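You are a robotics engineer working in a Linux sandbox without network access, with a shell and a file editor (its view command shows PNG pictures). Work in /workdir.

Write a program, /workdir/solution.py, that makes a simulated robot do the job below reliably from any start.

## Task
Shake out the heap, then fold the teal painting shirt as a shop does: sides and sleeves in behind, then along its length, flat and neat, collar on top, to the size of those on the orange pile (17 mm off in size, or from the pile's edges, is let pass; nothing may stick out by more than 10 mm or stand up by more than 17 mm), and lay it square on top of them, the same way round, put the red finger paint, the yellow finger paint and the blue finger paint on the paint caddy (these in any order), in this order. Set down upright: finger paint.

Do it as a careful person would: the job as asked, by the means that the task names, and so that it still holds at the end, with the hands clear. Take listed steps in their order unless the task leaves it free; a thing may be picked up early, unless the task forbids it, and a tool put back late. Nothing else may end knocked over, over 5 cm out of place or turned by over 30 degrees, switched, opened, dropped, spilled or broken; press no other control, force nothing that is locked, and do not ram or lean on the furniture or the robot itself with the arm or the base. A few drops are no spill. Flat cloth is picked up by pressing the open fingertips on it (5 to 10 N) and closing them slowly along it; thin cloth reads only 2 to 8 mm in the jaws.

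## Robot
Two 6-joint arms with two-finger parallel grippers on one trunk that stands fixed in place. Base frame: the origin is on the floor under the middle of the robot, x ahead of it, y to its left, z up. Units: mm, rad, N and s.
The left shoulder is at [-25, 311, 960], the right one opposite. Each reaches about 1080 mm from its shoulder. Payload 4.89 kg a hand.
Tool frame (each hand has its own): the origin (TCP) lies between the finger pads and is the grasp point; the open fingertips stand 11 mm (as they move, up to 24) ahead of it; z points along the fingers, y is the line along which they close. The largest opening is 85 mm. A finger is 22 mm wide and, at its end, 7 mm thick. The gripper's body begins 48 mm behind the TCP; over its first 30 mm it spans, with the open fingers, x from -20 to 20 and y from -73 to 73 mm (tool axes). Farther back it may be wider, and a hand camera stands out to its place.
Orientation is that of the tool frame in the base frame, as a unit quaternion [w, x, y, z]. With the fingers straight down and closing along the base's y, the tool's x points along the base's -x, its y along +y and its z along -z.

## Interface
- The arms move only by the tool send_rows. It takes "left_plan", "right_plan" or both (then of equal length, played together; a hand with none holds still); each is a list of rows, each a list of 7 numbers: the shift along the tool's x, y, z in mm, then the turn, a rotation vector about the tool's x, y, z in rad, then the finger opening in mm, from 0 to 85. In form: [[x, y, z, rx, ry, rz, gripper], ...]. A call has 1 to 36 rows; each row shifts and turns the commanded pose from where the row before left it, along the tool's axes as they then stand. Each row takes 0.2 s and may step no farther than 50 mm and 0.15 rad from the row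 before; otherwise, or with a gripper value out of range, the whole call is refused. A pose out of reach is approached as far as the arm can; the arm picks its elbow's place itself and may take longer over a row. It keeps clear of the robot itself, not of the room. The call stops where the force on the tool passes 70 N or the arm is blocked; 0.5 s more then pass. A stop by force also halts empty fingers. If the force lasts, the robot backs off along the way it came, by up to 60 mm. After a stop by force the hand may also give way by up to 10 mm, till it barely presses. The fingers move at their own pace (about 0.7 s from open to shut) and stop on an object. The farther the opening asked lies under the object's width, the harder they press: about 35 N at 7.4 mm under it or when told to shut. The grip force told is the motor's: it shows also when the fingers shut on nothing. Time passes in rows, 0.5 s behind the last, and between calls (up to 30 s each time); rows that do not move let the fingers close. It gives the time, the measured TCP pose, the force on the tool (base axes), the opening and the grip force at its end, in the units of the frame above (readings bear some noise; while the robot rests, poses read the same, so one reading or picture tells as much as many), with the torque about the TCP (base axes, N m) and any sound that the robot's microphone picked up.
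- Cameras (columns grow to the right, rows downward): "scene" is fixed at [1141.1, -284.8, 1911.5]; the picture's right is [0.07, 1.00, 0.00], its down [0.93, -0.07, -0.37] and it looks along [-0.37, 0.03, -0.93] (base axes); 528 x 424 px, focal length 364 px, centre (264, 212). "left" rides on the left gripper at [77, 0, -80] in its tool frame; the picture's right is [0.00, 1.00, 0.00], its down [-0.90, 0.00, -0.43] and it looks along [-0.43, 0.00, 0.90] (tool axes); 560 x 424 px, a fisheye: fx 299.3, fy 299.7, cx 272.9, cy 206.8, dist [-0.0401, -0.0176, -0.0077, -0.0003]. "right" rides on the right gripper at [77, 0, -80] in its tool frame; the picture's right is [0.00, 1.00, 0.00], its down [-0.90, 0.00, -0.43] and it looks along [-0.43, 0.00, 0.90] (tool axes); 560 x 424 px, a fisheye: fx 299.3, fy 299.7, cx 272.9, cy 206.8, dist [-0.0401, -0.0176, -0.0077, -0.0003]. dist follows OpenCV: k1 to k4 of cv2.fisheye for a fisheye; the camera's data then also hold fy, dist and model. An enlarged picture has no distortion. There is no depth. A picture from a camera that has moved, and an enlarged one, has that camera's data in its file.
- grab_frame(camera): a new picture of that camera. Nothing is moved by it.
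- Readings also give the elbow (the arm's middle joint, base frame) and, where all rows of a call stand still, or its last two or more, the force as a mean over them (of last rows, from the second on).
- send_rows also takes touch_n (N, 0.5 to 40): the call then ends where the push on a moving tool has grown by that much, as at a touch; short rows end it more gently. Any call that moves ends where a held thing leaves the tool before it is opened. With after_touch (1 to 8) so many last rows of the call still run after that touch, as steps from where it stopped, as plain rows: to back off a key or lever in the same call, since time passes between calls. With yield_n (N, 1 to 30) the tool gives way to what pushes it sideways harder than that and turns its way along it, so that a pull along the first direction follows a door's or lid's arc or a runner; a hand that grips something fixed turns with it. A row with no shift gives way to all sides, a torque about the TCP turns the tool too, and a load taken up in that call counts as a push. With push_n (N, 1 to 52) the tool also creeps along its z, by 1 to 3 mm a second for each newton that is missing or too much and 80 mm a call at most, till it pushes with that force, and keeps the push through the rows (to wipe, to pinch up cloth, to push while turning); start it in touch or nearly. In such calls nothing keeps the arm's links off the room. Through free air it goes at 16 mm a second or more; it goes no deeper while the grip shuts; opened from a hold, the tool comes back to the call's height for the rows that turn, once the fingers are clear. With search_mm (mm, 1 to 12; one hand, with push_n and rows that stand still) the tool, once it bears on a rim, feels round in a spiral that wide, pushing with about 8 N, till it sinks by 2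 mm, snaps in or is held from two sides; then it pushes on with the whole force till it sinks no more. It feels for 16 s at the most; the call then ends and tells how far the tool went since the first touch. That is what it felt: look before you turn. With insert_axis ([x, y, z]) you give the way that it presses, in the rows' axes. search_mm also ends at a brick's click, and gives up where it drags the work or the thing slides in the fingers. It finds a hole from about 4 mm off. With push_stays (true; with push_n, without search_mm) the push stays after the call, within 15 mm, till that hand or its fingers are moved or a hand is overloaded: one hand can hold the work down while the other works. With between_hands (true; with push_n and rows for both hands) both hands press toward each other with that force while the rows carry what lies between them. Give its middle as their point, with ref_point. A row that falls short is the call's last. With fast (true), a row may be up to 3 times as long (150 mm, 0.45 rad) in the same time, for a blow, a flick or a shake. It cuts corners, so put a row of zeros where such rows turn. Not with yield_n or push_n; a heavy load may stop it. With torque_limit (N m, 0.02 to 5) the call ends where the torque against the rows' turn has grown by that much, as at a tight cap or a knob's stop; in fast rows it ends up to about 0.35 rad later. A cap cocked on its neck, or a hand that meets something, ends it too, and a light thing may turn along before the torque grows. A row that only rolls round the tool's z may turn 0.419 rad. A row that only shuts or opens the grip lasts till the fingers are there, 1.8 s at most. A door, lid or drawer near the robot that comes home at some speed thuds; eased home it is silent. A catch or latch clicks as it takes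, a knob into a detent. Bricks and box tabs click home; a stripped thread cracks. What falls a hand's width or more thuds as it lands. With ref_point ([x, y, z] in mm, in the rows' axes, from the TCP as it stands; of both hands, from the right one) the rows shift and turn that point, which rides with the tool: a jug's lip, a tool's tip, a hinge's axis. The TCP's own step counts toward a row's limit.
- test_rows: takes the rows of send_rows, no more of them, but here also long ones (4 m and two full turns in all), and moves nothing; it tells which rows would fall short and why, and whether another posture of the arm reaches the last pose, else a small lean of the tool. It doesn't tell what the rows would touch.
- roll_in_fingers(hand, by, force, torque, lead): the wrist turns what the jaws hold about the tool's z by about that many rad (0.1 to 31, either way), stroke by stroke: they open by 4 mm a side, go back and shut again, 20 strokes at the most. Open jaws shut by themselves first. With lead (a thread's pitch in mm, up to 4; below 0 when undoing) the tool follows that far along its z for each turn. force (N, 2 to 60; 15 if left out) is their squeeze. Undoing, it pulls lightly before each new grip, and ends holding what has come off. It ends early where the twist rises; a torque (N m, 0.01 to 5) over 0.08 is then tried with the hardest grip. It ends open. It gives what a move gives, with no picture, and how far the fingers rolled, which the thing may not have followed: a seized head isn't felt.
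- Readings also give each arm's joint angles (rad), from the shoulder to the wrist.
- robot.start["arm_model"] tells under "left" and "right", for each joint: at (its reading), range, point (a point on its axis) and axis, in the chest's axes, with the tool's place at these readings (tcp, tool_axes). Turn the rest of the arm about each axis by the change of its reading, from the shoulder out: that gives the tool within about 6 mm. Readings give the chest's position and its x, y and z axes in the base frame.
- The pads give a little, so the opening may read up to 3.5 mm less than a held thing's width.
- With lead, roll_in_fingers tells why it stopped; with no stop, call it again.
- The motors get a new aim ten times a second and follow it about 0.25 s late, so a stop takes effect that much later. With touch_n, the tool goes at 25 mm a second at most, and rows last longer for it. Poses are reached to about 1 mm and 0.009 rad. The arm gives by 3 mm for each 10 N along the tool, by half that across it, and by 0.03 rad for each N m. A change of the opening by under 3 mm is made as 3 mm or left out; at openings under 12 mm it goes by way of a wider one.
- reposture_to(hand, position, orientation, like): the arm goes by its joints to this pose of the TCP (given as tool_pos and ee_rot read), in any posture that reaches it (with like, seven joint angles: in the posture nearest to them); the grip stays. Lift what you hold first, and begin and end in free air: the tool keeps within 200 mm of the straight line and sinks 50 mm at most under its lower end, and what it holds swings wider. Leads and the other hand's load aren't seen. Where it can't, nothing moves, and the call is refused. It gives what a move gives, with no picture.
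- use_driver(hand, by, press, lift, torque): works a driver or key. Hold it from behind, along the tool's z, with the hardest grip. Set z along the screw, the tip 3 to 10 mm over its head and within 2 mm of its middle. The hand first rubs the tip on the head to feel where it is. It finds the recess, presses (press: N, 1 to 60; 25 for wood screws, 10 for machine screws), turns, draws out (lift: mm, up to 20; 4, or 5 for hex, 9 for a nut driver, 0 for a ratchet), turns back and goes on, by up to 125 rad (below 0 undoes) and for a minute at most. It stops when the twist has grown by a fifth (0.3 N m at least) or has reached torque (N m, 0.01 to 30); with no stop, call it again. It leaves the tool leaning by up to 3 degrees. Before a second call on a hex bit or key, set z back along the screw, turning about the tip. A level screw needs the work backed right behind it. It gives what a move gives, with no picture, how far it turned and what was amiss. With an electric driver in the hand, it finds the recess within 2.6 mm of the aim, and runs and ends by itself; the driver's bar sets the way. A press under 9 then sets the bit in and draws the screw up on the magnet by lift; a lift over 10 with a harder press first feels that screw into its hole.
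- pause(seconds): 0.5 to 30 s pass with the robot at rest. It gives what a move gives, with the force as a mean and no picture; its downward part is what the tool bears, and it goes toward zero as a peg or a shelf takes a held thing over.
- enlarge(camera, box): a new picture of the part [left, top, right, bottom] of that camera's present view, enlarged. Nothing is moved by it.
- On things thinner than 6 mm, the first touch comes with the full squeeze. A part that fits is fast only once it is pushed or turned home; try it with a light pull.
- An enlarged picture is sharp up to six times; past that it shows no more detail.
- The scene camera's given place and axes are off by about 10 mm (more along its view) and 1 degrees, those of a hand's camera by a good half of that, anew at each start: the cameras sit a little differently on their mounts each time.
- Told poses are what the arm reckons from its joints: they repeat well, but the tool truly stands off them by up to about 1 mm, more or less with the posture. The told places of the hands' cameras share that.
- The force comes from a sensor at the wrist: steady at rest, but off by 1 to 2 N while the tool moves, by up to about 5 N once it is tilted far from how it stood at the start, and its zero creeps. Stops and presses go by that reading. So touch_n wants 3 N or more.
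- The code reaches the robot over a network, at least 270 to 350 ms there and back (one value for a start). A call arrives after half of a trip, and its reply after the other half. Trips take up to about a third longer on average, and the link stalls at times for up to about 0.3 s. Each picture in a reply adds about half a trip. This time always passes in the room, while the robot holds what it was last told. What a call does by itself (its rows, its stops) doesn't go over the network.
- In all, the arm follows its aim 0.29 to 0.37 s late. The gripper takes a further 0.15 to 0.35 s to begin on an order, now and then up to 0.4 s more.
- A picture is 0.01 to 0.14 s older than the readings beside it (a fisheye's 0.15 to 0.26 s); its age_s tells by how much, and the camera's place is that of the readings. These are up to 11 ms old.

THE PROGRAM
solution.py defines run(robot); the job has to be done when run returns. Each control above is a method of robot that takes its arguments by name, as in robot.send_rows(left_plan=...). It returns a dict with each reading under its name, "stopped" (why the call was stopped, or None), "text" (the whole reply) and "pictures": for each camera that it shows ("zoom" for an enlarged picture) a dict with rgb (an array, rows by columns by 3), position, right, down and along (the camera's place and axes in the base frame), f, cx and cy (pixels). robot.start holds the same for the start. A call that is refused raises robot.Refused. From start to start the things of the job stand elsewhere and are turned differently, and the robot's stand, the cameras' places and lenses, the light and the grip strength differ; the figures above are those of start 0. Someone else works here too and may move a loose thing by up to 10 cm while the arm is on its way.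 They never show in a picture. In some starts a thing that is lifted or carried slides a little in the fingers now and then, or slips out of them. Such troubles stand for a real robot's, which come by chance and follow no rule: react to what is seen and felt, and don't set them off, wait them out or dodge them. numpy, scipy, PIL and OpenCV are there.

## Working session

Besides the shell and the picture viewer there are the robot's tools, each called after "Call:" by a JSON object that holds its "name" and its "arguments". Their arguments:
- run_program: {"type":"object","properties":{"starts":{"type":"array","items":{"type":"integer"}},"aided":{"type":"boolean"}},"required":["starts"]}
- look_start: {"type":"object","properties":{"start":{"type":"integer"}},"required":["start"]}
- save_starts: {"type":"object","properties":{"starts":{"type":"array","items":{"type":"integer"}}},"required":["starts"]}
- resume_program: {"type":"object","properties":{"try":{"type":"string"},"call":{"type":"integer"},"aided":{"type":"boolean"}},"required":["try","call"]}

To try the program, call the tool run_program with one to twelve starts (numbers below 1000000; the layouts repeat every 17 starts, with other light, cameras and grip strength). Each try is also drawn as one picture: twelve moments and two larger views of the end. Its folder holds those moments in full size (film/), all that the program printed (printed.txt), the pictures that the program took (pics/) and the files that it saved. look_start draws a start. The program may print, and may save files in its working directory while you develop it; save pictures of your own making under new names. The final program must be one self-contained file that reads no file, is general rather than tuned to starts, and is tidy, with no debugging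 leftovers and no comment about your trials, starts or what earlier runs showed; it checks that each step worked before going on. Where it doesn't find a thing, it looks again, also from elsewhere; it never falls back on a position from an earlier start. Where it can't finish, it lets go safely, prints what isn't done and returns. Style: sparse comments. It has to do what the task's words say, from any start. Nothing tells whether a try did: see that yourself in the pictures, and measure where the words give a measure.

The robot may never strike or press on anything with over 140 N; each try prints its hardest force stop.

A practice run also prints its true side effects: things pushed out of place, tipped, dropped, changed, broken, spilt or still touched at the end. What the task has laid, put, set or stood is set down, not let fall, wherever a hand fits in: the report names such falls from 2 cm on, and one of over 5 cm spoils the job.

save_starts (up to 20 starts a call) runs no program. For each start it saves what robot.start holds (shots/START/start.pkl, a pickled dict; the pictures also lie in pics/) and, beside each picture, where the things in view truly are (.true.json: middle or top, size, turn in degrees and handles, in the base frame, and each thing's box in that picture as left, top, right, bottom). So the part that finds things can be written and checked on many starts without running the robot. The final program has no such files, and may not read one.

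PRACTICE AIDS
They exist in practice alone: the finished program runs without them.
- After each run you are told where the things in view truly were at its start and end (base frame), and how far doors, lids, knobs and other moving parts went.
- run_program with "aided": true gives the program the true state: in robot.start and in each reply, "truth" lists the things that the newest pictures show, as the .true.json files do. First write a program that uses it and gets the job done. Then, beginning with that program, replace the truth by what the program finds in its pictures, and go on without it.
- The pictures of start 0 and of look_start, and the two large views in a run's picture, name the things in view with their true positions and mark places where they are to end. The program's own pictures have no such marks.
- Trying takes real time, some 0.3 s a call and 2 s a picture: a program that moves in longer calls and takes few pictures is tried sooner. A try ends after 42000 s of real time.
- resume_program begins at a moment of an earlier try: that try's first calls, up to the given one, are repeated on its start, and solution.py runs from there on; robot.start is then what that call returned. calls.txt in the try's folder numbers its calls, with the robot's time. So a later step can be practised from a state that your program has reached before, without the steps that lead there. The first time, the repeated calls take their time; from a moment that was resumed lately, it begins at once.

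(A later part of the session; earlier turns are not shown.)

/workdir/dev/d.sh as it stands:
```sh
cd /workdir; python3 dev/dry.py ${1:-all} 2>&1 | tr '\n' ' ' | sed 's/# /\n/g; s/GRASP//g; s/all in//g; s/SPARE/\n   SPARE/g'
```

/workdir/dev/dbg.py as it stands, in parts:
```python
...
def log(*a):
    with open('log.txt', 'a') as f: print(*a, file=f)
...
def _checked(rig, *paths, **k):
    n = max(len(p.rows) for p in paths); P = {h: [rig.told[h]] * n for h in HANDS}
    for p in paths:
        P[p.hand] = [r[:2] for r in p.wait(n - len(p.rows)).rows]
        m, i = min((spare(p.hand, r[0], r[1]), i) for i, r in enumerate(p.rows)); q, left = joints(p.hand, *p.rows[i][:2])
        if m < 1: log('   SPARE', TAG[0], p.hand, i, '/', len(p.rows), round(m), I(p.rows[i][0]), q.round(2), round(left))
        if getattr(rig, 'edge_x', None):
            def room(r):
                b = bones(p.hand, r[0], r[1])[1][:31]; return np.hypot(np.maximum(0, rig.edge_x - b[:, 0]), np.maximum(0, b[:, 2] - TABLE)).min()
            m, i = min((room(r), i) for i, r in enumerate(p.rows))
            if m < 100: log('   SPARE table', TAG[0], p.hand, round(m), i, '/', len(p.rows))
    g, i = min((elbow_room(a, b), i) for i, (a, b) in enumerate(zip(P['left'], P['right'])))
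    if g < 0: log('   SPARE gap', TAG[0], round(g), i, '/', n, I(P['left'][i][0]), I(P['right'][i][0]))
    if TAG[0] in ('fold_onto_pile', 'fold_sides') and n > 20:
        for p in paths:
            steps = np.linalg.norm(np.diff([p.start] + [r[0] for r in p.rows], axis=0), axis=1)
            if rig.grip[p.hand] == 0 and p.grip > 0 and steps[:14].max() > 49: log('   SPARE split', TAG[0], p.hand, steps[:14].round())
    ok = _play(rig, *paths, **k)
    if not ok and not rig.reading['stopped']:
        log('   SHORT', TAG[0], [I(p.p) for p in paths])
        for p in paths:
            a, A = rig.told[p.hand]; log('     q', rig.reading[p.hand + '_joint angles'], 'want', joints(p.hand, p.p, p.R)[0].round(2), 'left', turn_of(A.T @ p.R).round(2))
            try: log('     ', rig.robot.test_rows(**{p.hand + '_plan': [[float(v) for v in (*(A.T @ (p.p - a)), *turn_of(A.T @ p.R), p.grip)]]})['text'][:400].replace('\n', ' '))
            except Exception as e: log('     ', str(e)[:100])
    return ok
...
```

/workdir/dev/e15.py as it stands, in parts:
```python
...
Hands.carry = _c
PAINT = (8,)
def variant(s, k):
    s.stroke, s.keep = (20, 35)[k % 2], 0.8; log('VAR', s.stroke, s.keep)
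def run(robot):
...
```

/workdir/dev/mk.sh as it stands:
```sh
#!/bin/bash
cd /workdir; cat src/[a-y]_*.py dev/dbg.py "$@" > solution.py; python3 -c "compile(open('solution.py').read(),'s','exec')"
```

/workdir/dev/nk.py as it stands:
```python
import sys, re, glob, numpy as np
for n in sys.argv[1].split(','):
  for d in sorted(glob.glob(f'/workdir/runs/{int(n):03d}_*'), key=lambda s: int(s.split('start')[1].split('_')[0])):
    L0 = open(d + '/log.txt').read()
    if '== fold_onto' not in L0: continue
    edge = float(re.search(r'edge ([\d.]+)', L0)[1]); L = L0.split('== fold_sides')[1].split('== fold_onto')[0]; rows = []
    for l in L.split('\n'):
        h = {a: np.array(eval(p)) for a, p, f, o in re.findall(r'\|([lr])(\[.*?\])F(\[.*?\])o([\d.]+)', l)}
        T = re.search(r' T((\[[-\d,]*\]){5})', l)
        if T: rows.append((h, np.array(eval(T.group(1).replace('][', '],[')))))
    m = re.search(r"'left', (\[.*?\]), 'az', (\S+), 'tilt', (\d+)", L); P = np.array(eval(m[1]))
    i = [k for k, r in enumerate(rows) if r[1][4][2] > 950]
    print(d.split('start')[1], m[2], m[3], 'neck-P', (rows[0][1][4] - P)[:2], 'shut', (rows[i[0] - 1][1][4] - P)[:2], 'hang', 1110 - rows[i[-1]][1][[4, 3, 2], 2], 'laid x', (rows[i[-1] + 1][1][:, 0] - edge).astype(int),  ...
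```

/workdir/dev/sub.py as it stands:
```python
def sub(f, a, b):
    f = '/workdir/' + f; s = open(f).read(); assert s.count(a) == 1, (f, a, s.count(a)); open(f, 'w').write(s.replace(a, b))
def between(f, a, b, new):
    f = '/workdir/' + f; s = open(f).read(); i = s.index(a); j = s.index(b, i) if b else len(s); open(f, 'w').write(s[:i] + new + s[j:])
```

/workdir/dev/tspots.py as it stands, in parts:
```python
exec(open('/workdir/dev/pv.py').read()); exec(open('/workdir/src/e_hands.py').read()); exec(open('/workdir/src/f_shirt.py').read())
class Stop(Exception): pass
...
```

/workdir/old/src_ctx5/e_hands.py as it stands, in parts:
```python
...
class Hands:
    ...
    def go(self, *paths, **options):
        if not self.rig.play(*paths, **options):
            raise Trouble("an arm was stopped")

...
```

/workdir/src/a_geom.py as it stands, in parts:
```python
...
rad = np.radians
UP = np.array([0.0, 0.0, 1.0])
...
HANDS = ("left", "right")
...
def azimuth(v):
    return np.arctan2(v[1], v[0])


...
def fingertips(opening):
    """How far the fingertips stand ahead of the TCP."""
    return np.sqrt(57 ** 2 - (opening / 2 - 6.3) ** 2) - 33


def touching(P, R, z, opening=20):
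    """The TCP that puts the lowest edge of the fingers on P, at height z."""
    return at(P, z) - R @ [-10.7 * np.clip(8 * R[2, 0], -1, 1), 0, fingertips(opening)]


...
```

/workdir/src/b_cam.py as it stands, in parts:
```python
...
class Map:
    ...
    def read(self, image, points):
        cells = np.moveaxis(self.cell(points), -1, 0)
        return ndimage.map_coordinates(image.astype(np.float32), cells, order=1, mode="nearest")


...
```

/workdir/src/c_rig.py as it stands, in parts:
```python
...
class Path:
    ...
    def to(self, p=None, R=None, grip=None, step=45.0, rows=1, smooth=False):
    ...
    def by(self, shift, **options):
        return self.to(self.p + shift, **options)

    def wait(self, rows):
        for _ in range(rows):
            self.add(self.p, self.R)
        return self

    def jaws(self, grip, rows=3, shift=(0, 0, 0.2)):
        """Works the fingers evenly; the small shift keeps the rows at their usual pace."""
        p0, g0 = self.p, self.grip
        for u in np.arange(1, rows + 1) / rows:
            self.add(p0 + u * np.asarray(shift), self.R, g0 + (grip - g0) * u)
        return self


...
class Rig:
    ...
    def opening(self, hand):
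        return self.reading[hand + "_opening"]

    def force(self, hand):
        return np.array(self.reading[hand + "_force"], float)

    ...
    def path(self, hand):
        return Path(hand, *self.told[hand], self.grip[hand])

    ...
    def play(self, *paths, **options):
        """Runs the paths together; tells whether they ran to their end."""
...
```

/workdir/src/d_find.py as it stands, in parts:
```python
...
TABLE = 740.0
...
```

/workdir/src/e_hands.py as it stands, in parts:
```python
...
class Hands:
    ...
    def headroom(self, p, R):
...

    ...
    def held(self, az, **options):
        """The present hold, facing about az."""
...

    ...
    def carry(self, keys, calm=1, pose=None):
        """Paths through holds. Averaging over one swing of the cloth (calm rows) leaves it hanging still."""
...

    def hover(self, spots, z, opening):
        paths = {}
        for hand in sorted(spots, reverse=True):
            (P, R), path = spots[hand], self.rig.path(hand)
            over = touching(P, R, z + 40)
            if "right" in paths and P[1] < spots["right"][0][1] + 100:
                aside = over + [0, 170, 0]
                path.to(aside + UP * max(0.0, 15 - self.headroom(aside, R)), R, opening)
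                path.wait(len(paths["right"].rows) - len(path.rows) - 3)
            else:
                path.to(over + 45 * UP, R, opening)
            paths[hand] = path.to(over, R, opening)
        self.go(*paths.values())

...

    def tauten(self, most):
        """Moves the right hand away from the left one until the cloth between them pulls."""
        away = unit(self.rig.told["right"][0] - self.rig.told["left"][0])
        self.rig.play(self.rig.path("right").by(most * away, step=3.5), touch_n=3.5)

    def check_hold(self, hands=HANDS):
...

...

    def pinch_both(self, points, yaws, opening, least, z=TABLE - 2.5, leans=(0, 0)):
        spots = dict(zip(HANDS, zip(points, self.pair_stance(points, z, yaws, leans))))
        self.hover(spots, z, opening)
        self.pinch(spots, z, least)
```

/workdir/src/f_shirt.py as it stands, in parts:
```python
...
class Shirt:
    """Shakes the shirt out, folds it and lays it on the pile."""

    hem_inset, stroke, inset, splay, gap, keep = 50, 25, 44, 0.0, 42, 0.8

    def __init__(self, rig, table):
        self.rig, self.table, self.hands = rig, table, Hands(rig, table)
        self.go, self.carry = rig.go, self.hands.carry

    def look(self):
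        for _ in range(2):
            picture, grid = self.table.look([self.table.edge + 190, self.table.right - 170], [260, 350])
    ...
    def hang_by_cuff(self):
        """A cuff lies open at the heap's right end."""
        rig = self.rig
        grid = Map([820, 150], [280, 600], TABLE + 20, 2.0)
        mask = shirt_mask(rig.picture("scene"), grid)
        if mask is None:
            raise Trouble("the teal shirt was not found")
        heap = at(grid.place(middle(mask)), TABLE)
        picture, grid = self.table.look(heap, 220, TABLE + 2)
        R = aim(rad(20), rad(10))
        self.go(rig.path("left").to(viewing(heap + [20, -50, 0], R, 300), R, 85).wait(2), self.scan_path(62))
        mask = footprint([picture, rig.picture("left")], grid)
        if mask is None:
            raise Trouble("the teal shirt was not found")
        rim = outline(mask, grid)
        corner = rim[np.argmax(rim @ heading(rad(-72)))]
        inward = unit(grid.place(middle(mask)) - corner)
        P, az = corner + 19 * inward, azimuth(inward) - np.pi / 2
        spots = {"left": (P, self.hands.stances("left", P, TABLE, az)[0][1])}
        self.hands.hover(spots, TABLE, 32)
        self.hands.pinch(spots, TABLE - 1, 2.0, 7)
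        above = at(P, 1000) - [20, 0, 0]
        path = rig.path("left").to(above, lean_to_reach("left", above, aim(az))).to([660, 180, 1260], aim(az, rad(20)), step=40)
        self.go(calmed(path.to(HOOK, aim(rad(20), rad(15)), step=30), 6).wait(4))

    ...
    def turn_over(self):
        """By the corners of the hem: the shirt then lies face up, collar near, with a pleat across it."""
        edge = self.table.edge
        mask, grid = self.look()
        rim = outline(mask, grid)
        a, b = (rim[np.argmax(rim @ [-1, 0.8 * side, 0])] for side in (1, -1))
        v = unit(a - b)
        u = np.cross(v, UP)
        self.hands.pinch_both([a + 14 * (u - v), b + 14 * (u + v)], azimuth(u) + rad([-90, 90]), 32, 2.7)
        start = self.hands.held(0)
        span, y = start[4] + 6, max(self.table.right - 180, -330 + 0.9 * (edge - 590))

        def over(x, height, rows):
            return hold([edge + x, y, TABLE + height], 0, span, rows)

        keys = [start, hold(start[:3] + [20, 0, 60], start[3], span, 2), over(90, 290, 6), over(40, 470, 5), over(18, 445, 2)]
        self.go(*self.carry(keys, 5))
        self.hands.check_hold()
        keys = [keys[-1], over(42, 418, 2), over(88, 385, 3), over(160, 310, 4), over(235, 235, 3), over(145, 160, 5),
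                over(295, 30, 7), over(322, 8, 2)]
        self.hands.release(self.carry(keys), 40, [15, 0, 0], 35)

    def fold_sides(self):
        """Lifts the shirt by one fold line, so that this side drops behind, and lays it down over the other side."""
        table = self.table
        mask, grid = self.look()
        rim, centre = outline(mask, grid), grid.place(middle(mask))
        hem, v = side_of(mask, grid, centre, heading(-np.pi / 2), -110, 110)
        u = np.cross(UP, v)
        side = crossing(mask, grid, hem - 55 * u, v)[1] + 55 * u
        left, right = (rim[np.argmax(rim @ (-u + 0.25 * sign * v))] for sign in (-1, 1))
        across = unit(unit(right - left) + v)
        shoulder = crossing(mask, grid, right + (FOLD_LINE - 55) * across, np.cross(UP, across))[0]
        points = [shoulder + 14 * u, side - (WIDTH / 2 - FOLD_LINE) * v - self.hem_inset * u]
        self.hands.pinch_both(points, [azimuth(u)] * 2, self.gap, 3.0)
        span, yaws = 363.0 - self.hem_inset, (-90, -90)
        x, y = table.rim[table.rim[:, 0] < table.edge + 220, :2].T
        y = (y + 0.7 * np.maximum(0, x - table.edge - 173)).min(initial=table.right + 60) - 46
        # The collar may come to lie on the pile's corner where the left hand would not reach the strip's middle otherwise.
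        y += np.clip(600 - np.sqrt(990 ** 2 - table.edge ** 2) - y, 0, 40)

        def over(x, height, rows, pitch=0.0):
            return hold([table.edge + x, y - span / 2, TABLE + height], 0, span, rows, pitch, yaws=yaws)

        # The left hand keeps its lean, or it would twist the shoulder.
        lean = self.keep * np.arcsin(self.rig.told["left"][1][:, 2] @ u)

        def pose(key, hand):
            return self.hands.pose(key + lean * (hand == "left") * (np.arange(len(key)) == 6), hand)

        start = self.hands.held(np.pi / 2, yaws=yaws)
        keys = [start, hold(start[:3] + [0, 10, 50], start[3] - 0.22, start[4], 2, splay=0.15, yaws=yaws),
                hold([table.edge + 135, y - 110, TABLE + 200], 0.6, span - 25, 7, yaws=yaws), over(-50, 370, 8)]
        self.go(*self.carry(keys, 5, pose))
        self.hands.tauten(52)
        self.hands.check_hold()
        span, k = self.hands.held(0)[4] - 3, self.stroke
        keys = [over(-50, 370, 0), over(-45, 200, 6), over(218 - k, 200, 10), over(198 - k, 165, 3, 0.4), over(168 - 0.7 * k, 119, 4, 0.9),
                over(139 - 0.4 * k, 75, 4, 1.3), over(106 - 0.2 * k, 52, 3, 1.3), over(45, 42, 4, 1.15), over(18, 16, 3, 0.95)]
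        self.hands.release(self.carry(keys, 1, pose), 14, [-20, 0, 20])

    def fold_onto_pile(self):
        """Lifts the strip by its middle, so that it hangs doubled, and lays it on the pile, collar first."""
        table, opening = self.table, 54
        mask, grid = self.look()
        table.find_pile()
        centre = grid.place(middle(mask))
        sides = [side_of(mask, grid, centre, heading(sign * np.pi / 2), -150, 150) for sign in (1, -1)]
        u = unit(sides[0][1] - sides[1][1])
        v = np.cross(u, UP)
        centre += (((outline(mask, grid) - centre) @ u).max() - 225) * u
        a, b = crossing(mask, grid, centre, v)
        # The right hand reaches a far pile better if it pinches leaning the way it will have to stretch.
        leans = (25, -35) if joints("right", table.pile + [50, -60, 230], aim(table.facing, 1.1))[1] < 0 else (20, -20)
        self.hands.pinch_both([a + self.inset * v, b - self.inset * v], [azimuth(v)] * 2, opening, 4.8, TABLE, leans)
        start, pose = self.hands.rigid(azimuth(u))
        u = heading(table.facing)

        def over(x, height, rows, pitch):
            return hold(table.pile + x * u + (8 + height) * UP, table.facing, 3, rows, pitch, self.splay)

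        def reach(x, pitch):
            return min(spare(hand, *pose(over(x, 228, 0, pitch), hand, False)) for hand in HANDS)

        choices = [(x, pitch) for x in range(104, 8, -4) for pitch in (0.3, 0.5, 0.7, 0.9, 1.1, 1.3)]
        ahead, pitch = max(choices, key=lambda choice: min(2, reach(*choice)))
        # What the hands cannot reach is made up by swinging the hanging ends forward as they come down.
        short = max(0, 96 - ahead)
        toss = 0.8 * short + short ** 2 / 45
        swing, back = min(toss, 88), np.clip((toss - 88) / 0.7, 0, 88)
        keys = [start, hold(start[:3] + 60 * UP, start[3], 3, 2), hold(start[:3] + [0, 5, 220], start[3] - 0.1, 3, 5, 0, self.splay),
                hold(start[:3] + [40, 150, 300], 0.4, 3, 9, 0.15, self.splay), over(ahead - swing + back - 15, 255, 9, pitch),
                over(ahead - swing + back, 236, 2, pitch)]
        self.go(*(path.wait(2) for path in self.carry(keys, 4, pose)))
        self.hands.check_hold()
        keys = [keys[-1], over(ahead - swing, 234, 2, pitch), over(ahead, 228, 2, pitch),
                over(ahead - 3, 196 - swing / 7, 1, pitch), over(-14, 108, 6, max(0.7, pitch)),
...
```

```bash
cd /workdir && python3 - <<'E'
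exec(open('/workdir/dev/sub.py').read())
between('src/e_hands.py', '    def hover(self', '    def tauten', '''    def hover(self, spots, z, openings):
        paths = {}
        for hand in sorted(spots, reverse=True):
            (P, R), path, opening = spots[hand], self.rig.path(hand), openings[HANDS.index(hand)]
            over = touching(P, R, z + 40)
            if "right" in paths and P[1] < spots["right"][0][1] + 100:
                aside = over + [0, 170, 0]
                path.to(aside + UP * max(0.0, 15 - self.headroom(aside, R)), R, opening)
                path.wait(len(paths["right"].rows) - len(path.rows) - 3)
            else:
                path.to(over + 45 * UP, R, opening)
            paths[hand] = path.to(over, R, opening)
        self.go(*paths.values())

    def pinch(self, spots, z, least, push=9.5):
        """Presses the hovering fingertips on the cloth and shuts them, again and harder where they catch too little."""
        rig = self.rig
        free, wide = {hand: rig.force(hand)[2] for hand in spots}, dict(rig.grip)
        self.go(*(rig.path(hand).to(touching(P, R, z + 12), rows=2).to(touching(P, R, z, wide[hand]), rows=3).wait(2)
                  for hand, (P, R) in spots.items()))
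        hands = list(spots)
        for attempt in range(3):
            # The fingertips advance as they shut, so the hand gives way.
            back = {hand: (fingertips(30) - fingertips(wide[hand])) * rig.told[hand][1][:, 2] for hand in hands}
            if attempt:
                self.go(*(rig.path(hand).by(back[hand], grip=wide[hand]).wait(3) for hand in hands))
            missing = {hand: np.clip(push + 1.5 * attempt - rig.force(hand)[2] + free[hand], -10, 8) for hand in hands}
            if max(abs(n) for n in missing.values()) > 1:
                self.go(*(rig.path(hand).by(-UP * n / 2.3).wait(1) for hand, n in missing.items()))
            if halfway := [rig.path(hand).jaws(wide[hand] / 2 + 15).jaws(30, 3, -0.6 * back[hand]).by(-0.4 * back[hand], rows=2)
                           for hand in hands if wide[hand] > 40]:
                self.go(*halfway)
            rig.play(*(rig.path(hand).to(grip=0) for hand in hands))
            hands = [hand for hand in hands if rig.opening(hand) < least]
            if not hands:
                break
        self.check_hold(spots)

''')
sub('src/e_hands.py', 'def pinch_both(self, points, yaws, opening, least', 'def pinch_both(self, points, yaws, openings, least')
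sub('src/e_hands.py', 'self.hover(spots, z, opening)', 'self.hover(spots, z, openings)')
sub('src/f_shirt.py', 'self.hands.hover(spots, TABLE, 32)', 'self.hands.hover(spots, TABLE, [32])')
sub('src/f_shirt.py', 'rad([-90, 90]), 32, 2.7)', 'rad([-90, 90]), (32, 32), 2.7)')
sub('src/f_shirt.py', '[azimuth(u)] * 2, self.gap, 3.0)', '[azimuth(u)] * 2, (self.gap, 42), 3.0)')
sub('src/f_shirt.py', '[azimuth(v)] * 2, opening, 4.8', '[azimuth(v)] * 2, (54, 54), 4.8')
sub('src/f_shirt.py', 'table, opening = self.table, 54', 'table = self.table')
between('src/f_shirt.py', '        # The left hand keeps its lean', '        start = self.hands.held(np.pi / 2', '')
sub('src/f_shirt.py', 'self.carry(keys, 5, pose))\n        self.hands.tauten', 'self.carry(keys, 5))\n        self.hands.tauten')
sub('src/f_shirt.py', 'self.carry(keys, 1, pose), 14,', 'self.carry(keys), 14,')
sub('src/f_shirt.py', 'hem_inset, stroke, inset, splay, gap, keep = 50, 25, 44, 0.0, 42, 0.8', 'hem_inset, stroke, inset, splay, gap = 50, 30, 44, 0.0, 32')
sub('dev/dbg.py', 'if m < 100: log', 'if m < 78: log')
E
python3 dev/nk.py 29,30,31 | cut -c1-200; python3 dev/ta.py 29,30 | cut -c1-200
```

```text
171 1 10 neck-P [-20  89] shut [-23  79] hang [ 83 137 301] laid x [ 95 114  70 154 108] free [ 89 110  69 151 103]
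173 -8 45 neck-P [-21  86] shut [-25  75] hang [ 81 139 314] laid x [ 76 131  32 143 100] free [ 70 125  29 138  91]
175 -16 45 neck-P [-30  79] shut [-30  79] hang [ 85 138 308] laid x [ 46 147  58 160 107] free [ 41 143  54 154  95]
176 -20 40 neck-P [-22  90] shut [-25  79] hang [ 88 137 315] laid x [ 68 160  63 155 108] free [ 65 159  59 150  99]
177 0 10 neck-P [-24  89] shut [-25  76] hang [ 80 134 312] laid x [ 85  96  55 160 105] free [ 73  87  49 154  98]
179 -17 50 neck-P [-28  79] shut [-28  79] hang [ 64 142 300] laid x [ 66 159  69 164  91] free [ 57 154  65 159  84]
181 -18 45 neck-P [-31  83] shut [-31  83] hang [ 73 137 298] laid x [ 67 120  74 157 101] free [ 37 115  71 151  97]
182 -19 40 neck-P [-24  92] shut [-27  85] hang [ 71 145 305] laid x [ 66 123  50 152  97] free [ 59 116  44 147  90]
183 -3 15 neck-P [-29  95] shut [-29  84] hang [ 91 124 317] laid x [ 73 127  46 148 114] free [ 72 119  41 143 108]
184 2 35 neck-P [-23  89] shut [-23  76] hang [ 75 151 312] laid x [ 65 125  60 177  97] free [ 61 117  55 171  92]
186 2 15 neck-P [-27  89] shut [-28  77] hang [ 74 140 309] laid x [ 55 120  52 162  99] free [ 53 117  49 159  97]
187 -16 45 neck-P [-22  84] shut [-26  68] hang [ 54 142 282] laid x [ 65 117  75 160  82] free [ 61 111  74 155  73]
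188 1 10 neck-P [-23  84] shut [-25  68] hang [ 69 135 303] laid x [ 67 142  51 153  98] free [ 59 134  45 147  89]
189 2 0 neck-P [-20  83] shut [-23  64] hang [ 70 123 298] laid x [ 59 151  66 134  93] free [ 55 151  63 131  81]
190 -11 45 neck-P [-25  83] shut [-29  69] hang [ 63 142 298] laid x [ 70 156  50 150  87] free [ 64 153  43 145  79]
191 -2 0 neck-P [-33  83] shut [-34  74] hang [ 89 127 308] laid x [ 61 157  48 151 110] free [ 47 152  40 144 100]
192 -23 45 neck-P [-19  87] shut [-30  69] hang [ 67 145 292] laid x [ 70 161  57 167  90] free [ 62 156  54 164  85]
193 -18 40 neck-P [-24  87] shut [-29  69] hang [ 58 138 300] laid x [ 57 124  58 158  80] free [ 53 117  54 153  73]
194 3 15 neck-P [-15  87] shut [-18  71] hang [ 77 136 317] laid x [ 66 119  38 146 101] free [ 51 110  34 140  97]
196 -20 45 neck-P [-29  89] shut [-33  74] hang [ 74 145 301] laid x [ 62 155  62 168  94] free [ 55 145  58 164  86]
198 -23 45 neck-P [-25  88] shut [-29  75] hang [ 62 140 291] laid x [ 67 138  67 163  86] free [ 50 132  63 158  80]
203 0 10 neck-P [-25  90] shut [-26  72] hang [ 77 132 303] laid x [ 74 101  50 158 103] free [ 72  96  45 153  96]
220 0 10 neck-P [-20  82] shut [-23  67] hang [ 71 136 303] laid x [ 66 142  55 157  93] free [ 60 142  51 149  82]
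205 -3 10 neck-P [-24  89] shut [-28  69] hang [ 87 129 308] laid x [ 69 117  41 145 104] free [ 59 116  36 140  97]
211 4 5 neck-P [-17  87] shut [-21  69] hang [ 74 118 306] laid x [ 64 119  30 140  96] free [ 53 112  -1 110  54]
217 2 15 neck-P [-20  89] shut [-25  71] hang [ 79 137 307] laid x [ 60 127  26 140 100] free [ 48 119  20 135  94]
237 -1 10 neck-P [-23  83] shut [-24  69] hang [ 77 125 306] laid x [ 75 126  44 142  99] free [ 70 120  42 139  92]
170 hem0-P [ 13 -72] pinch 4.0/4.8 lift 3.6/3.6 span 321->352 stop F0 o0.0 None hem0 [-38  -1 -55]
171 hem0-P [ 28 -66] pinch 4.3/4.3 lift 4.1/2.4 span 317->368      F2 o2.4 end 3.6/2.4 hem0 [-25  -1 -92]
173 hem0-P [ 22 -70] pinch 3.6/4.5 lift 3.6/3.9 span 323->354 stop F3 o3.9 end 2.8/3.1 hem0 [-36   1 -61]
175 hem0-P [ 31 -61] pinch 3.5/3.5 lift 3.3/3.3 span 315->349 stop F3 o3.3 end 2.9/3.3 hem0 [-32 -33 -61]
176 hem0-P [ 25 -69] pinch 4.0/3.5 lift 3.5/3.2 span 315->350 stop F2 o3.2 end 3.5/3.2 hem0 [-34 -30 -59]
177 hem0-P [ 17 -70] pinch 3.6/3.6 lift 3.6/2.9 span 324->359 stop F4 o2.9 end 3.2/2.1 hem0 [-36   2 -59]
179 hem0-P [ 29 -60] pinch 3.5/3.8 lift 3.5/3.1 span 315->343 stop F3 o3.1 end 3.1/2.1 hem0 [-41 -20 -54]
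181 hem0-P [ 24 -63] pinch 3.9/3.1 lift 3.6/2.3 span 321->353 stop F2 o2.3 end 3.1/2.3 hem0 [-36  -5 -63]
182 hem0-P [ 19 -70] pinch 3.1/3.6 lift 3.1/3.6 span 321->343 stop F3 o3.6 end 2.8/3.1 hem0 [-39 -10 -51]
183 hem0-P [ 19 -70] pinch 4.5/4.0 lift 4.0/3.5 span 315->350 stop F3 o3.5 end 4.0/3.2 hem0 [-35  -7 -63]
184 hem0-P [ 20 -52] pinch 3.1/3.8 lift 3.1/3.1 span 313->366      F1 o3.1 end 3.1/2.8 hem0 [-37  -4 -55]
186 hem0-P [ 15 -53] pinch 3.7/3.7 lift 3.1/3.1 span 321->374      F1 o3.1 end 2.7/2.7 hem0 [-43  -7 -40]
187 hem0-P [ 25 -67] pinch 3.1/3.8 lift 3.1/3.8 span 312->332 stop F3 o3.8 end 2.8/3.5 hem0 [-38 -24 -55]
188 hem0-P [ 18 -62] pinch 4.0/4.4 lift 4.0/4.4 span 314->367      F2 o4.4 end 3.6/4.0 hem0 [-32  -9 -63]
189 hem0-P [ 25 -59] pinch 3.6/3.6 lift 3.6/3.6 span 312->363 stop F2 o3.6 end 3.6/3.6 hem0 [-31 -48 -54]
190 hem0-P [ 29 -67] pinch 3.2/4.1 lift 3.2/3.6 span 316->349 stop F3 o3.6 end 3.2/3.6 hem0 [-35 -12 -63]
191 hem0-P [ 15 -61] pinch 5.1/4.3 lift 4.3/4.3 span 313->362 stop F4 o4.3 end 4.1/4.3 hem0 [-32 -36 -56]
192 hem0-P [ 22 -58] pinch 3.5/6.4 lift 3.2/4.8 span 315->366 stop F3 o4.8 end 3.2/4.0 hem0 [-32 -16 -68]
193 hem0-P [ 23 -75] pinch 3.8/3.5 lift 3.5/3.5 span 312->331 stop F3 o3.5 end 3.2/3.2 hem0 [-35 -10 -54]
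194 hem0-P [ 19 -59] pinch 3.7/4.8 lift 3.7/4.4 span 313->365      F0 o4.4 end 3.2/3.9 hem0 [-38  -5 -54]
196 hem0-P [ 21 -57] pinch 3.3/5.0 lift 3.3/5.0 span 313->364      F4 o5.0 end 2.6/4.3 hem0 [-33 -16 -62]
198 hem0-P [ 22 -66] pinch 3.7/3.3 lift 3.3/3.3 span 314->329 stop F5 o3.3 end 3.3/3.3 hem0 [-38 -10 -58]
203 hem0-P [ 30 -72] pinch 4.0/3.1 lift 3.6/3.1 span 313->335 stop F2 o3.1 end 3.6/3.1 hem0 [-38 -31 -67]
220 hem0-P [ 27 -70] pinch 3.5/3.5 lift 3.2/3.5 span 312->336 stop F3 o3.5 end 3.2/3.5 hem0 [-40 -25 -63]
```

```bash
cd /workdir && python3 - <<'E'
exec(open('/workdir/dev/sub.py').read())
sub('dev/e15.py', "s.stroke, s.keep = (20, 35)[k % 2], 0.8; log('VAR', s.stroke, s.keep)", "s.stroke = (25, 35)[k % 2]; log('VAR', s.stroke)")
sub('src/f_shirt.py', 'short ** 2 / 45', 'short ** 2 / 60')
sub('dev/e15.py', 'PAINT = (8,)', 'PAINT = (2, 11)')
E
dev/mk.sh dev/e15.py; dev/d.sh
```

```text
0 t 168   tilts [25, 25]   ahead 104 pitch 0.5 
1 t 170   tilts [25, 25]   ahead 60 pitch 1.1 
2 t 245   tilts [25, 25]   ahead 100 pitch 1.1  blue [20.  0.]  yellow [ 20. 180.]  red [0. 0.] 
3 t 168     
   SPARE gap fold_sides -1 4 / 21 [700, -312, 831] [926, -386, 832]  tilts [35, 20]   ahead 104 pitch 1.1 
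4 t 170   tilts [25, 25]   ahead 92 pitch 1.1 
5 t 168   tilts [40, 20]   ahead 104 pitch 0.3 
6 t 167   tilts [35, 20]   ahead 104 pitch 0.5 
7 t 169   tilts [25, 25]   ahead 60 pitch 1.1 
8 t 170   tilts [25, 25]   ahead 104 pitch 0.5 
9 t 169   tilts [25, 25]   ahead 104 pitch 0.7 
10 t 166   tilts [25, 25]   ahead 104 pitch 0.7 
11 t 247   tilts [30, 20]   ahead 104 pitch 0.5  blue [ 30. 180.]  red [ 40. 180.]  yellow [30.  0.] 
12 t 168   tilts [30, 20]   ahead 104 pitch 0.5 
13 t 170   tilts [25, 25]   ahead 64 pitch 1.1 
14 t 169   tilts [25, 25]   ahead 104 pitch 0.5 
15 t 166   tilts [25, 25]   ahead 104 pitch 1.1 
16 t 169   tilts [25, 25]    
   SPARE gap fold_onto_pile -1 9 / 32 [705, -23, 999] [786, -48, 1000]   ahead 40 pitch 1.1 
```

Call:
{"name": "run_program", "arguments": {"starts": [238,239,240,241,242,243,244,247,249,250,251,254], "aided": true}}

```text
start 238: the program ran to its end; ended at 225 s after 82 calls; force stops 0; side effects: none; picture: runs/032_start238/film.png
truly, at the start (base frame, mm): teal painting shirt middle [737.0, 237.0, 772.0], its own corners (two of the hem, then the upper outer ends) [[652.0, 223.0, 742.0], [729.0, 241.0, 741.0], [783.0, 137.0, 741.0], [681.0, 311.0, 741.0]], the middle of its top edge [826.0, 207.0, 742.0], 21% lying open; finger paint middle [767.0, -667.0, 772.0], turned -73.0 degrees; paint caddy middle [957.0, -681.0, 761.0], turned 20.0 degrees; finger paint middle [787.0, -749.0, 772.0], turned -73.0 degrees; finger paint middle [666.0, -760.0, 769.0], turned -111.0 degrees
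truly, at the end (base frame, mm): teal painting shirt middle [888.0, -35.0, 796.0], its own corners (two of the hem, then the upper outer ends) [[980.0, 52.0, 799.0], [972.0, -69.0, 793.0], [963.0, -35.0, 796.0], [928.0, -76.0, 809.0]], the middle of its top edge [990.0, -20.0, 784.0], 28% lying open; finger paint middle [767.0, -667.0, 772.0], turned -73.0 degrees; paint caddy middle [957.0, -681.0, 761.0], turned 20.0 degrees; finger paint middle [787.0, -749.0, 772.0], turned -73.0 degrees; finger paint middle [666.0, -760.0, 769.0], turned -111.0 degrees; folded painting shirt middle [891.0, -37.0, 771.0], turned -90.0 degrees; folded painting shirt middle [902.0, -46.0, 750.0], turned -93.0 degrees; paint board middle [817.0, -695.0, 743.0], turned -73.0 degrees

start 239: the program ran to its end; ended at 217 s after 79 calls; force stops 0; side effects: none; picture: runs/032_start239/film.png
truly, at the start (base frame, mm): teal painting shirt middle [866.0, 495.0, 772.0], its own corners (two of the hem, then the upper outer ends) [[781.0, 479.0, 742.0], [858.0, 499.0, 741.0], [914.0, 396.0, 741.0], [809.0, 568.0, 741.0]], the middle of its top edge [956.0, 467.0, 742.0], 20% lying open; finger paint middle [833.0, -443.0, 772.0], turned -97.0 degrees; paint caddy middle [1002.0, -512.0, 761.0], turned -17.0 degrees; finger paint middle [825.0, -535.0, 772.0], turned -80.0 degrees; finger paint middle [757.0, -474.0, 772.0], turned -97.0 degrees; folded painting shirt middle [926.0, 199.0, 771.0], turned -89.0 degrees; folded painting shirt middle [937.0, 191.0, 750.0], turned -92.0 degrees
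truly, at the end (base frame, mm): teal painting shirt middle [920.0, 203.0, 795.0], its own corners (two of the hem, then the upper outer ends) [[1011.0, 237.0, 789.0], [1016.0, 169.0, 790.0], [976.0, 223.0, 792.0], [986.0, 177.0, 805.0]], the middle of its top edge [1020.0, 207.0, 786.0], 28% lying open; finger paint middle [833.0, -443.0, 772.0], turned -97.0 degrees; paint caddy middle [1002.0, -512.0, 761.0], turned -17.0 degrees; finger paint middle [825.0, -535.0, 772.0], turned -80.0 degrees; finger paint middle [757.0, -474.0, 772.0], turned -97.0 degrees; folded painting shirt middle [926.0, 198.0, 771.0], turned -90.0 degrees; folded painting shirt middle [936.0, 190.0, 750.0], turned -92.0 degrees; paint board middle [868.0, -489.0, 743.0], turned -97.0 degrees

start 240: the program ran to its end; ended at 344 s after 134 calls; force stops 0; side effects: none; picture: runs/032_start240/film.png
truly, at the start (base frame, mm): teal painting shirt middle [747.0, 443.0, 772.0], its own corners (two of the hem, then the upper outer ends) [[660.0, 436.0, 742.0], [739.0, 448.0, 741.0], [785.0, 340.0, 741.0], [697.0, 522.0, 741.0]], the middle of its top edge [833.0, 407.0, 742.0], 21% lying open; finger paint middle [770.0, -502.0, 772.0], turned -99.0 degrees; paint caddy middle [947.0, -587.0, 761.0], turned -26.0 degrees; finger paint middle [768.0, -584.0, 772.0], turned 72.0 degrees; finger paint middle [692.0, -531.0, 772.0], turned -99.0 degrees; paint board middle [803.0, -550.0, 743.0], turned -99.0 degrees
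truly, at the end (base frame, mm): teal painting shirt middle [904.0, 171.0, 795.0], its own corners (two of the hem, then the upper outer ends) [[990.0, 238.0, 805.0], [1008.0, 134.0, 792.0], [927.0, 187.0, 791.0], [963.0, 139.0, 802.0]], the middle of its top edge [1012.0, 163.0, 787.0], 28% lying open; finger paint middle [936.0, -551.0, 778.0], turned -102.0 degrees; paint caddy middle [949.0, -588.0, 761.0], turned -26.0 degrees; finger paint middle [990.0, -572.0, 774.0], turned 73.0 degrees; finger paint middle [967.0, -622.0, 775.0], turned -100.0 degrees; paint board middle [803.0, -550.0, 743.0], turned -99.0 degrees

start 241: the program ran to its end; ended at 212 s after 76 calls; force stops 0; side effects: none; picture: runs/032_start241/film.png
truly, at the start (base frame, mm): teal painting shirt middle [861.0, 192.0, 772.0], its own corners (two of the hem, then the upper outer ends) [[777.0, 173.0, 742.0], [853.0, 195.0, 741.0], [914.0, 95.0, 741.0], [801.0, 263.0, 741.0]], the middle of its top edge [952.0, 168.0, 742.0], 20% lying open; finger paint middle [779.0, -731.0, 772.0], turned -67.0 degrees; paint caddy middle [933.0, -715.0, 761.0], turned 94.0 degrees; finger paint middle [807.0, -811.0, 772.0], turned -67.0 degrees; finger paint middle [726.0, -816.0, 772.0], turned 31.0 degrees
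truly, at the end (base frame, mm): teal painting shirt middle [894.0, -93.0, 796.0], its own corners (two of the hem, then the upper outer ends) [[999.0, -45.0, 812.0], [976.0, -163.0, 804.0], [942.0, -75.0, 795.0], [949.0, -129.0, 803.0]], the middle of its top edge [996.0, -100.0, 795.0], 27% lying open; finger paint middle [779.0, -731.0, 772.0], turned -67.0 degrees; paint caddy middle [933.0, -715.0, 761.0], turned 94.0 degrees; finger paint middle [807.0, -811.0, 772.0], turned -67.0 degrees; finger paint middle [726.0, -816.0, 772.0], turned 31.0 degrees; folded painting shirt middle [899.0, -96.0, 771.0], turned -98.0 degrees; folded painting shirt middle [909.0, -111.0, 750.0], turned -100.0 degrees; paint board middle [833.0, -754.0, 743.0], turned -67.0 degrees

start 242: the program ran to its end; ended at 224 s after 81 calls; force stops 0; side effects: none; picture: runs/032_start242/film.png
truly, at the start (base frame, mm): teal painting shirt middle [735.0, 435.0, 772.0], its own corners (two of the hem, then the upper outer ends) [[650.0, 420.0, 742.0], [727.0, 438.0, 741.0], [783.0, 335.0, 741.0], [678.0, 509.0, 741.0]], the middle of its top edge [824.0, 406.0, 742.0], 21% lying open; finger paint middle [741.0, -501.0, 772.0], turned -84.0 degrees; paint caddy middle [944.0, -533.0, 760.0], turned 70.0 degrees; finger paint middle [744.0, -585.0, 772.0], turned -84.0 degrees; finger paint middle [673.0, -548.0, 772.0], turned -84.0 degrees; paint board middle [785.0, -539.0, 743.0], turned -84.0 degrees
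truly, at the end (base frame, mm): teal painting shirt middle [919.0, 180.0, 798.0], its own corners (two of the hem, then the upper outer ends) [[980.0, 250.0, 793.0], [992.0, 146.0, 795.0], [974.0, 223.0, 796.0], [991.0, 161.0, 801.0]], the middle of its top edge [1024.0, 191.0, 783.0], 27% lying open; finger paint middle [741.0, -501.0, 772.0], turned -84.0 degrees; paint caddy middle [944.0, -533.0, 760.0], turned 70.0 degrees; finger paint middle [744.0, -585.0, 772.0], turned -84.0 degrees; finger paint middle [673.0, -548.0, 772.0], turned -84.0 degrees; folded painting shirt middle [924.0, 181.0, 771.0], turned -82.0 degrees; folded painting shirt middle [937.0, 180.0, 750.0], turned -84.0 degrees; paint board middle [785.0, -539.0, 743.0], turned -84.0 degrees

start 243: the program ran to its end; ended at 219 s after 83 calls; force stops 0; side effects: none; picture: runs/032_start243/film.png
truly, at the start (base frame, mm): teal painting shirt middle [789.0, 138.0, 772.0], its own corners (two of the hem, then the upper outer ends) [[702.0, 131.0, 742.0], [781.0, 143.0, 741.0], [828.0, 35.0, 741.0], [738.0, 217.0, 741.0]], the middle of its top edge [876.0, 103.0, 742.0], 21% lying open; finger paint middle [776.0, -796.0, 772.0], turned -80.0 degrees; paint caddy middle [929.0, -868.0, 761.0], turned -69.0 degrees; finger paint middle [773.0, -866.0, 772.0], turned -163.0 degrees; finger paint middle [595.0, -793.0, 759.0], turned 88.0 degrees; folded painting shirt middle [837.0, -130.0, 771.0], turned -61.0 degrees; folded painting shirt middle [849.0, -136.0, 750.0], turned -64.0 degrees
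truly, at the end (base frame, mm): teal painting shirt middle [833.0, -131.0, 796.0], its own corners (two of the hem, then the upper outer ends) [[904.0, -72.0, 800.0], [933.0, -126.0, 795.0], [858.0, -90.0, 797.0], [894.0, -82.0, 802.0]], the middle of its top edge [920.0, -75.0, 793.0], 28% lying open; finger paint middle [776.0, -796.0, 772.0], turned -80.0 degrees; paint caddy middle [929.0, -868.0, 761.0], turned -69.0 degrees; finger paint middle [773.0, -866.0, 772.0], turned -163.0 degrees; finger paint middle [595.0, -793.0, 759.0], turned 88.0 degrees; folded painting shirt middle [837.0, -131.0, 771.0], turned -62.0 degrees; folded painting shirt middle [849.0, -136.0, 750.0], turned -64.0 degrees; paint board middle [796.0, -838.0, 743.0], turned -97.0 degrees

start 244: the program ran to its end; ended at 208 s after 76 calls; force stops 0; side effects: none; picture: runs/032_start244/film.png
truly, at the start (base frame, mm): teal painting shirt middle [748.0, 143.0, 772.0], its own corners (two of the hem, then the upper outer ends) [[663.0, 130.0, 742.0], [740.0, 147.0, 741.0], [793.0, 42.0, 741.0], [694.0, 218.0, 741.0]], the middle of its top edge [837.0, 112.0, 742.0], 20% lying open; finger paint middle [736.0, -816.0, 772.0], turned -80.0 degrees; paint caddy middle [917.0, -851.0, 761.0], turned 50.0 degrees; finger paint middle [746.0, -899.0, 772.0], turned -80.0 degrees; finger paint middle [643.0, -857.0, 772.0], turned -31.0 degrees; folded painting shirt middle [897.0, -111.0, 771.0], turned -79.0 degrees
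truly, at the end (base frame, mm): teal painting shirt middle [888.0, -111.0, 798.0], its own corners (two of the hem, then the upper outer ends) [[959.0, -56.0, 811.0], [956.0, -117.0, 812.0], [950.0, -61.0, 798.0], [933.0, -154.0, 809.0]], the middle of its top edge [973.0, -95.0, 783.0], 25% lying open; finger paint middle [736.0, -816.0, 772.0], turned -80.0 degrees; paint caddy middle [917.0, -851.0, 761.0], turned 50.0 degrees; finger paint middle [746.0, -899.0, 772.0], turned -80.0 degrees; finger paint middle [643.0, -857.0, 772.0], turned -31.0 degrees; folded painting shirt middle [892.0, -109.0, 771.0], turned -79.0 degrees; folded painting shirt middle [907.0, -109.0, 750.0], turned -82.0 degrees; paint board middle [783.0, -850.0, 743.0], turned -80.0 degrees

start 247: the program ran to its end; ended at 211 s after 77 calls; force stops 0; side effects: none; picture: runs/032_start247/film.png
truly, at the start (base frame, mm): teal painting shirt middle [815.0, 247.0, 772.0], its own corners (two of the hem, then the upper outer ends) [[731.0, 228.0, 742.0], [807.0, 250.0, 741.0], [868.0, 149.0, 741.0], [755.0, 318.0, 741.0]], the middle of its top edge [906.0, 222.0, 742.0], 20% lying open; finger paint middle [768.0, -658.0, 772.0], turned -9.0 degrees; paint caddy middle [871.0, -707.0, 761.0], turned -87.0 degrees; finger paint middle [748.0, -755.0, 772.0], turned -87.0 degrees; finger paint middle [679.0, -714.0, 772.0], turned -87.0 degrees
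truly, at the end (base frame, mm): teal painting shirt middle [913.0, -19.0, 799.0], its own corners (two of the hem, then the upper outer ends) [[1005.0, 6.0, 806.0], [955.0, -97.0, 804.0], [971.0, -25.0, 799.0], [931.0, -83.0, 814.0]], the middle of its top edge [1012.0, -52.0, 783.0], 26% lying open; finger paint middle [768.0, -658.0, 772.0], turned -9.0 degrees; paint caddy middle [871.0, -707.0, 761.0], turned -87.0 degrees; finger paint middle [748.0, -755.0, 772.0], turned -87.0 degrees; finger paint middle [679.0, -714.0, 772.0], turned -87.0 degrees; folded painting shirt middle [915.0, -22.0, 771.0], turned -111.0 degrees; folded painting shirt middle [921.0, -30.0, 750.0], turned -113.0 degrees; paint board middle [791.0, -711.0, 743.0], turned -87.0 degrees

start 249: the program ran to its end; ended at 331 s after 130 calls; force stops 0; side effects: none; picture: runs/032_start249/film.png
truly, at the start (base frame, mm): teal painting shirt middle [817.0, 239.0, 772.0], its own corners (two of the hem, then the upper outer ends) [[734.0, 215.0, 742.0], [808.0, 242.0, 741.0], [875.0, 145.0, 741.0], [752.0, 306.0, 741.0]], the middle of its top edge [909.0, 220.0, 742.0], 20% lying open; finger paint middle [752.0, -688.0, 772.0], turned -82.0 degrees; paint caddy middle [954.0, -719.0, 761.0], turned -12.0 degrees; finger paint middle [780.0, -766.0, 772.0], turned 47.0 degrees; finger paint middle [606.0, -757.0, 760.0], turned -91.0 degrees
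truly, at the end (base frame, mm): teal painting shirt middle [831.0, -46.0, 797.0], its own corners (two of the hem, then the upper outer ends) [[937.0, 5.0, 812.0], [905.0, -91.0, 798.0], [899.0, -37.0, 802.0], [863.0, -101.0, 809.0]], the middle of its top edge [933.0, -58.0, 790.0], 27% lying open; finger paint middle [989.0, -696.0, 774.0], turned -81.0 degrees; paint caddy middle [954.0, -719.0, 761.0], turned -12.0 degrees; finger paint middle [927.0, -745.0, 779.0], turned 54.0 degrees; finger paint middle [981.0, -759.0, 775.0], turned -12.0 degrees; paint board middle [798.0, -724.0, 743.0], turned -82.0 degrees; folded painting shirt middle [832.0, -49.0, 771.0], turned -106.0 degrees; folded painting shirt middle [840.0, -60.0, 750.0], turned -109.0 degrees

start 250: the program ran to its end; ended at 211 s after 77 calls; force stops 0; side effects: none; picture: runs/032_start250/film.png
truly, at the start (base frame, mm): teal painting shirt middle [799.0, 245.0, 772.0], its own corners (two of the hem, then the upper outer ends) [[714.0, 229.0, 742.0], [791.0, 249.0, 741.0], [847.0, 146.0, 741.0], [742.0, 318.0, 741.0]], the middle of its top edge [889.0, 217.0, 742.0], 21% lying open; finger paint middle [727.0, -703.0, 772.0], turned -71.0 degrees; paint caddy middle [907.0, -658.0, 761.0], turned -124.0 degrees; finger paint middle [742.0, -774.0, 772.0], turned 54.0 degrees; finger paint middle [672.0, -764.0, 772.0], turned -71.0 degrees; paint board middle [778.0, -729.0, 743.0], turned -71.0 degrees
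truly, at the end (base frame, mm): teal painting shirt middle [857.0, -41.0, 798.0], its own corners (two of the hem, then the upper outer ends) [[945.0, 30.0, 810.0], [945.0, -91.0, 796.0], [906.0, 2.0, 798.0], [893.0, -90.0, 811.0]], the middle of its top edge [958.0, -26.0, 786.0], 26% lying open; finger paint middle [727.0, -703.0, 772.0], turned -71.0 degrees; paint caddy middle [907.0, -658.0, 761.0], turned -124.0 degrees; finger paint middle [742.0, -774.0, 772.0], turned 54.0 degrees; finger paint middle [672.0, -764.0, 772.0], turned -71.0 degrees; folded painting shirt middle [861.0, -44.0, 771.0], turned -86.0 degrees; folded painting shirt middle [876.0, -49.0, 750.0], turned -89.0 degrees; paint board middle [778.0, -729.0, 743.0], turned -71.0 degrees

start 251: the program ran to its end; ended at 214 s after 78 calls; force stops 0; side effects: none; picture: runs/032_start251/film.png
truly, at the start (base frame, mm): teal painting shirt middle [854.0, 490.0, 772.0], its own corners (two of the hem, then the upper outer ends) [[768.0, 479.0, 742.0], [846.0, 494.0, 741.0], [897.0, 388.0, 741.0], [801.0, 566.0, 741.0]], the middle of its top edge [942.0, 457.0, 742.0], 20% lying open; finger paint middle [808.0, -417.0, 772.0], turned -67.0 degrees; paint caddy middle [1007.0, -501.0, 759.0], turned 119.0 degrees; finger paint middle [836.0, -497.0, 772.0], turned -67.0 degrees; finger paint middle [758.0, -482.0, 772.0], turned -67.0 degrees; folded painting shirt middle [883.0, 233.0, 771.0], turned -85.0 degrees; folded painting shirt middle [897.0, 229.0, 750.0], turned -87.0 degrees
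truly, at the end (base frame, mm): teal painting shirt middle [876.0, 229.0, 799.0], its own corners (two of the hem, then the upper outer ends) [[950.0, 269.0, 799.0], [964.0, 214.0, 792.0], [930.0, 264.0, 801.0], [924.0, 184.0, 812.0]], the middle of its top edge [979.0, 226.0, 786.0], 26% lying open; finger paint middle [808.0, -417.0, 772.0], turned -67.0 degrees; paint caddy middle [1007.0, -501.0, 759.0], turned 119.0 degrees; finger paint middle [836.0, -497.0, 772.0], turned -67.0 degrees; finger paint middle [758.0, -482.0, 772.0], turned -67.0 degrees; folded painting shirt middle [881.0, 233.0, 771.0], turned -84.0 degrees; folded painting shirt middle [894.0, 230.0, 750.0], turned -87.0 degrees; paint board middle [861.0, -441.0, 743.0], turned -67.0 degrees

start 254: the program ran to its end; ended at 207 s after 77 calls; force stops 0; side effects: none; picture: runs/032_start254/film.png
truly, at the start (base frame, mm): teal painting shirt middle [788.0, 496.0, 772.0], its own corners (two of the hem, then the upper outer ends) [[703.0, 483.0, 742.0], [780.0, 500.0, 741.0], [833.0, 395.0, 741.0], [733.0, 571.0, 741.0]], the middle of its top edge [877.0, 465.0, 742.0], 20% lying open; finger paint middle [869.0, -434.0, 772.0], turned -81.0 degrees; paint caddy middle [958.0, -512.0, 761.0], turned -107.0 degrees; finger paint middle [826.0, -516.0, 772.0], turned -107.0 degrees; finger paint middle [751.0, -435.0, 772.0], turned -127.0 degrees
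truly, at the end (base frame, mm): teal painting shirt middle [932.0, 217.0, 798.0], its own corners (two of the hem, then the upper outer ends) [[1022.0, 244.0, 789.0], [1005.0, 159.0, 795.0], [978.0, 224.0, 790.0], [987.0, 175.0, 800.0]], the middle of its top edge [1026.0, 169.0, 784.0], 27% lying open; finger paint middle [869.0, -434.0, 772.0], turned -81.0 degrees; paint caddy middle [958.0, -512.0, 761.0], turned -107.0 degrees; finger paint middle [826.0, -516.0, 772.0], turned -107.0 degrees; finger paint middle [751.0, -435.0, 772.0], turned -127.0 degrees; folded painting shirt middle [946.0, 219.0, 771.0], turned -107.0 degrees; folded painting shirt middle [952.0, 209.0, 750.0], turned -109.0 degrees; paint board middle [881.0, -489.0, 743.0], turned -107.0 degrees
```

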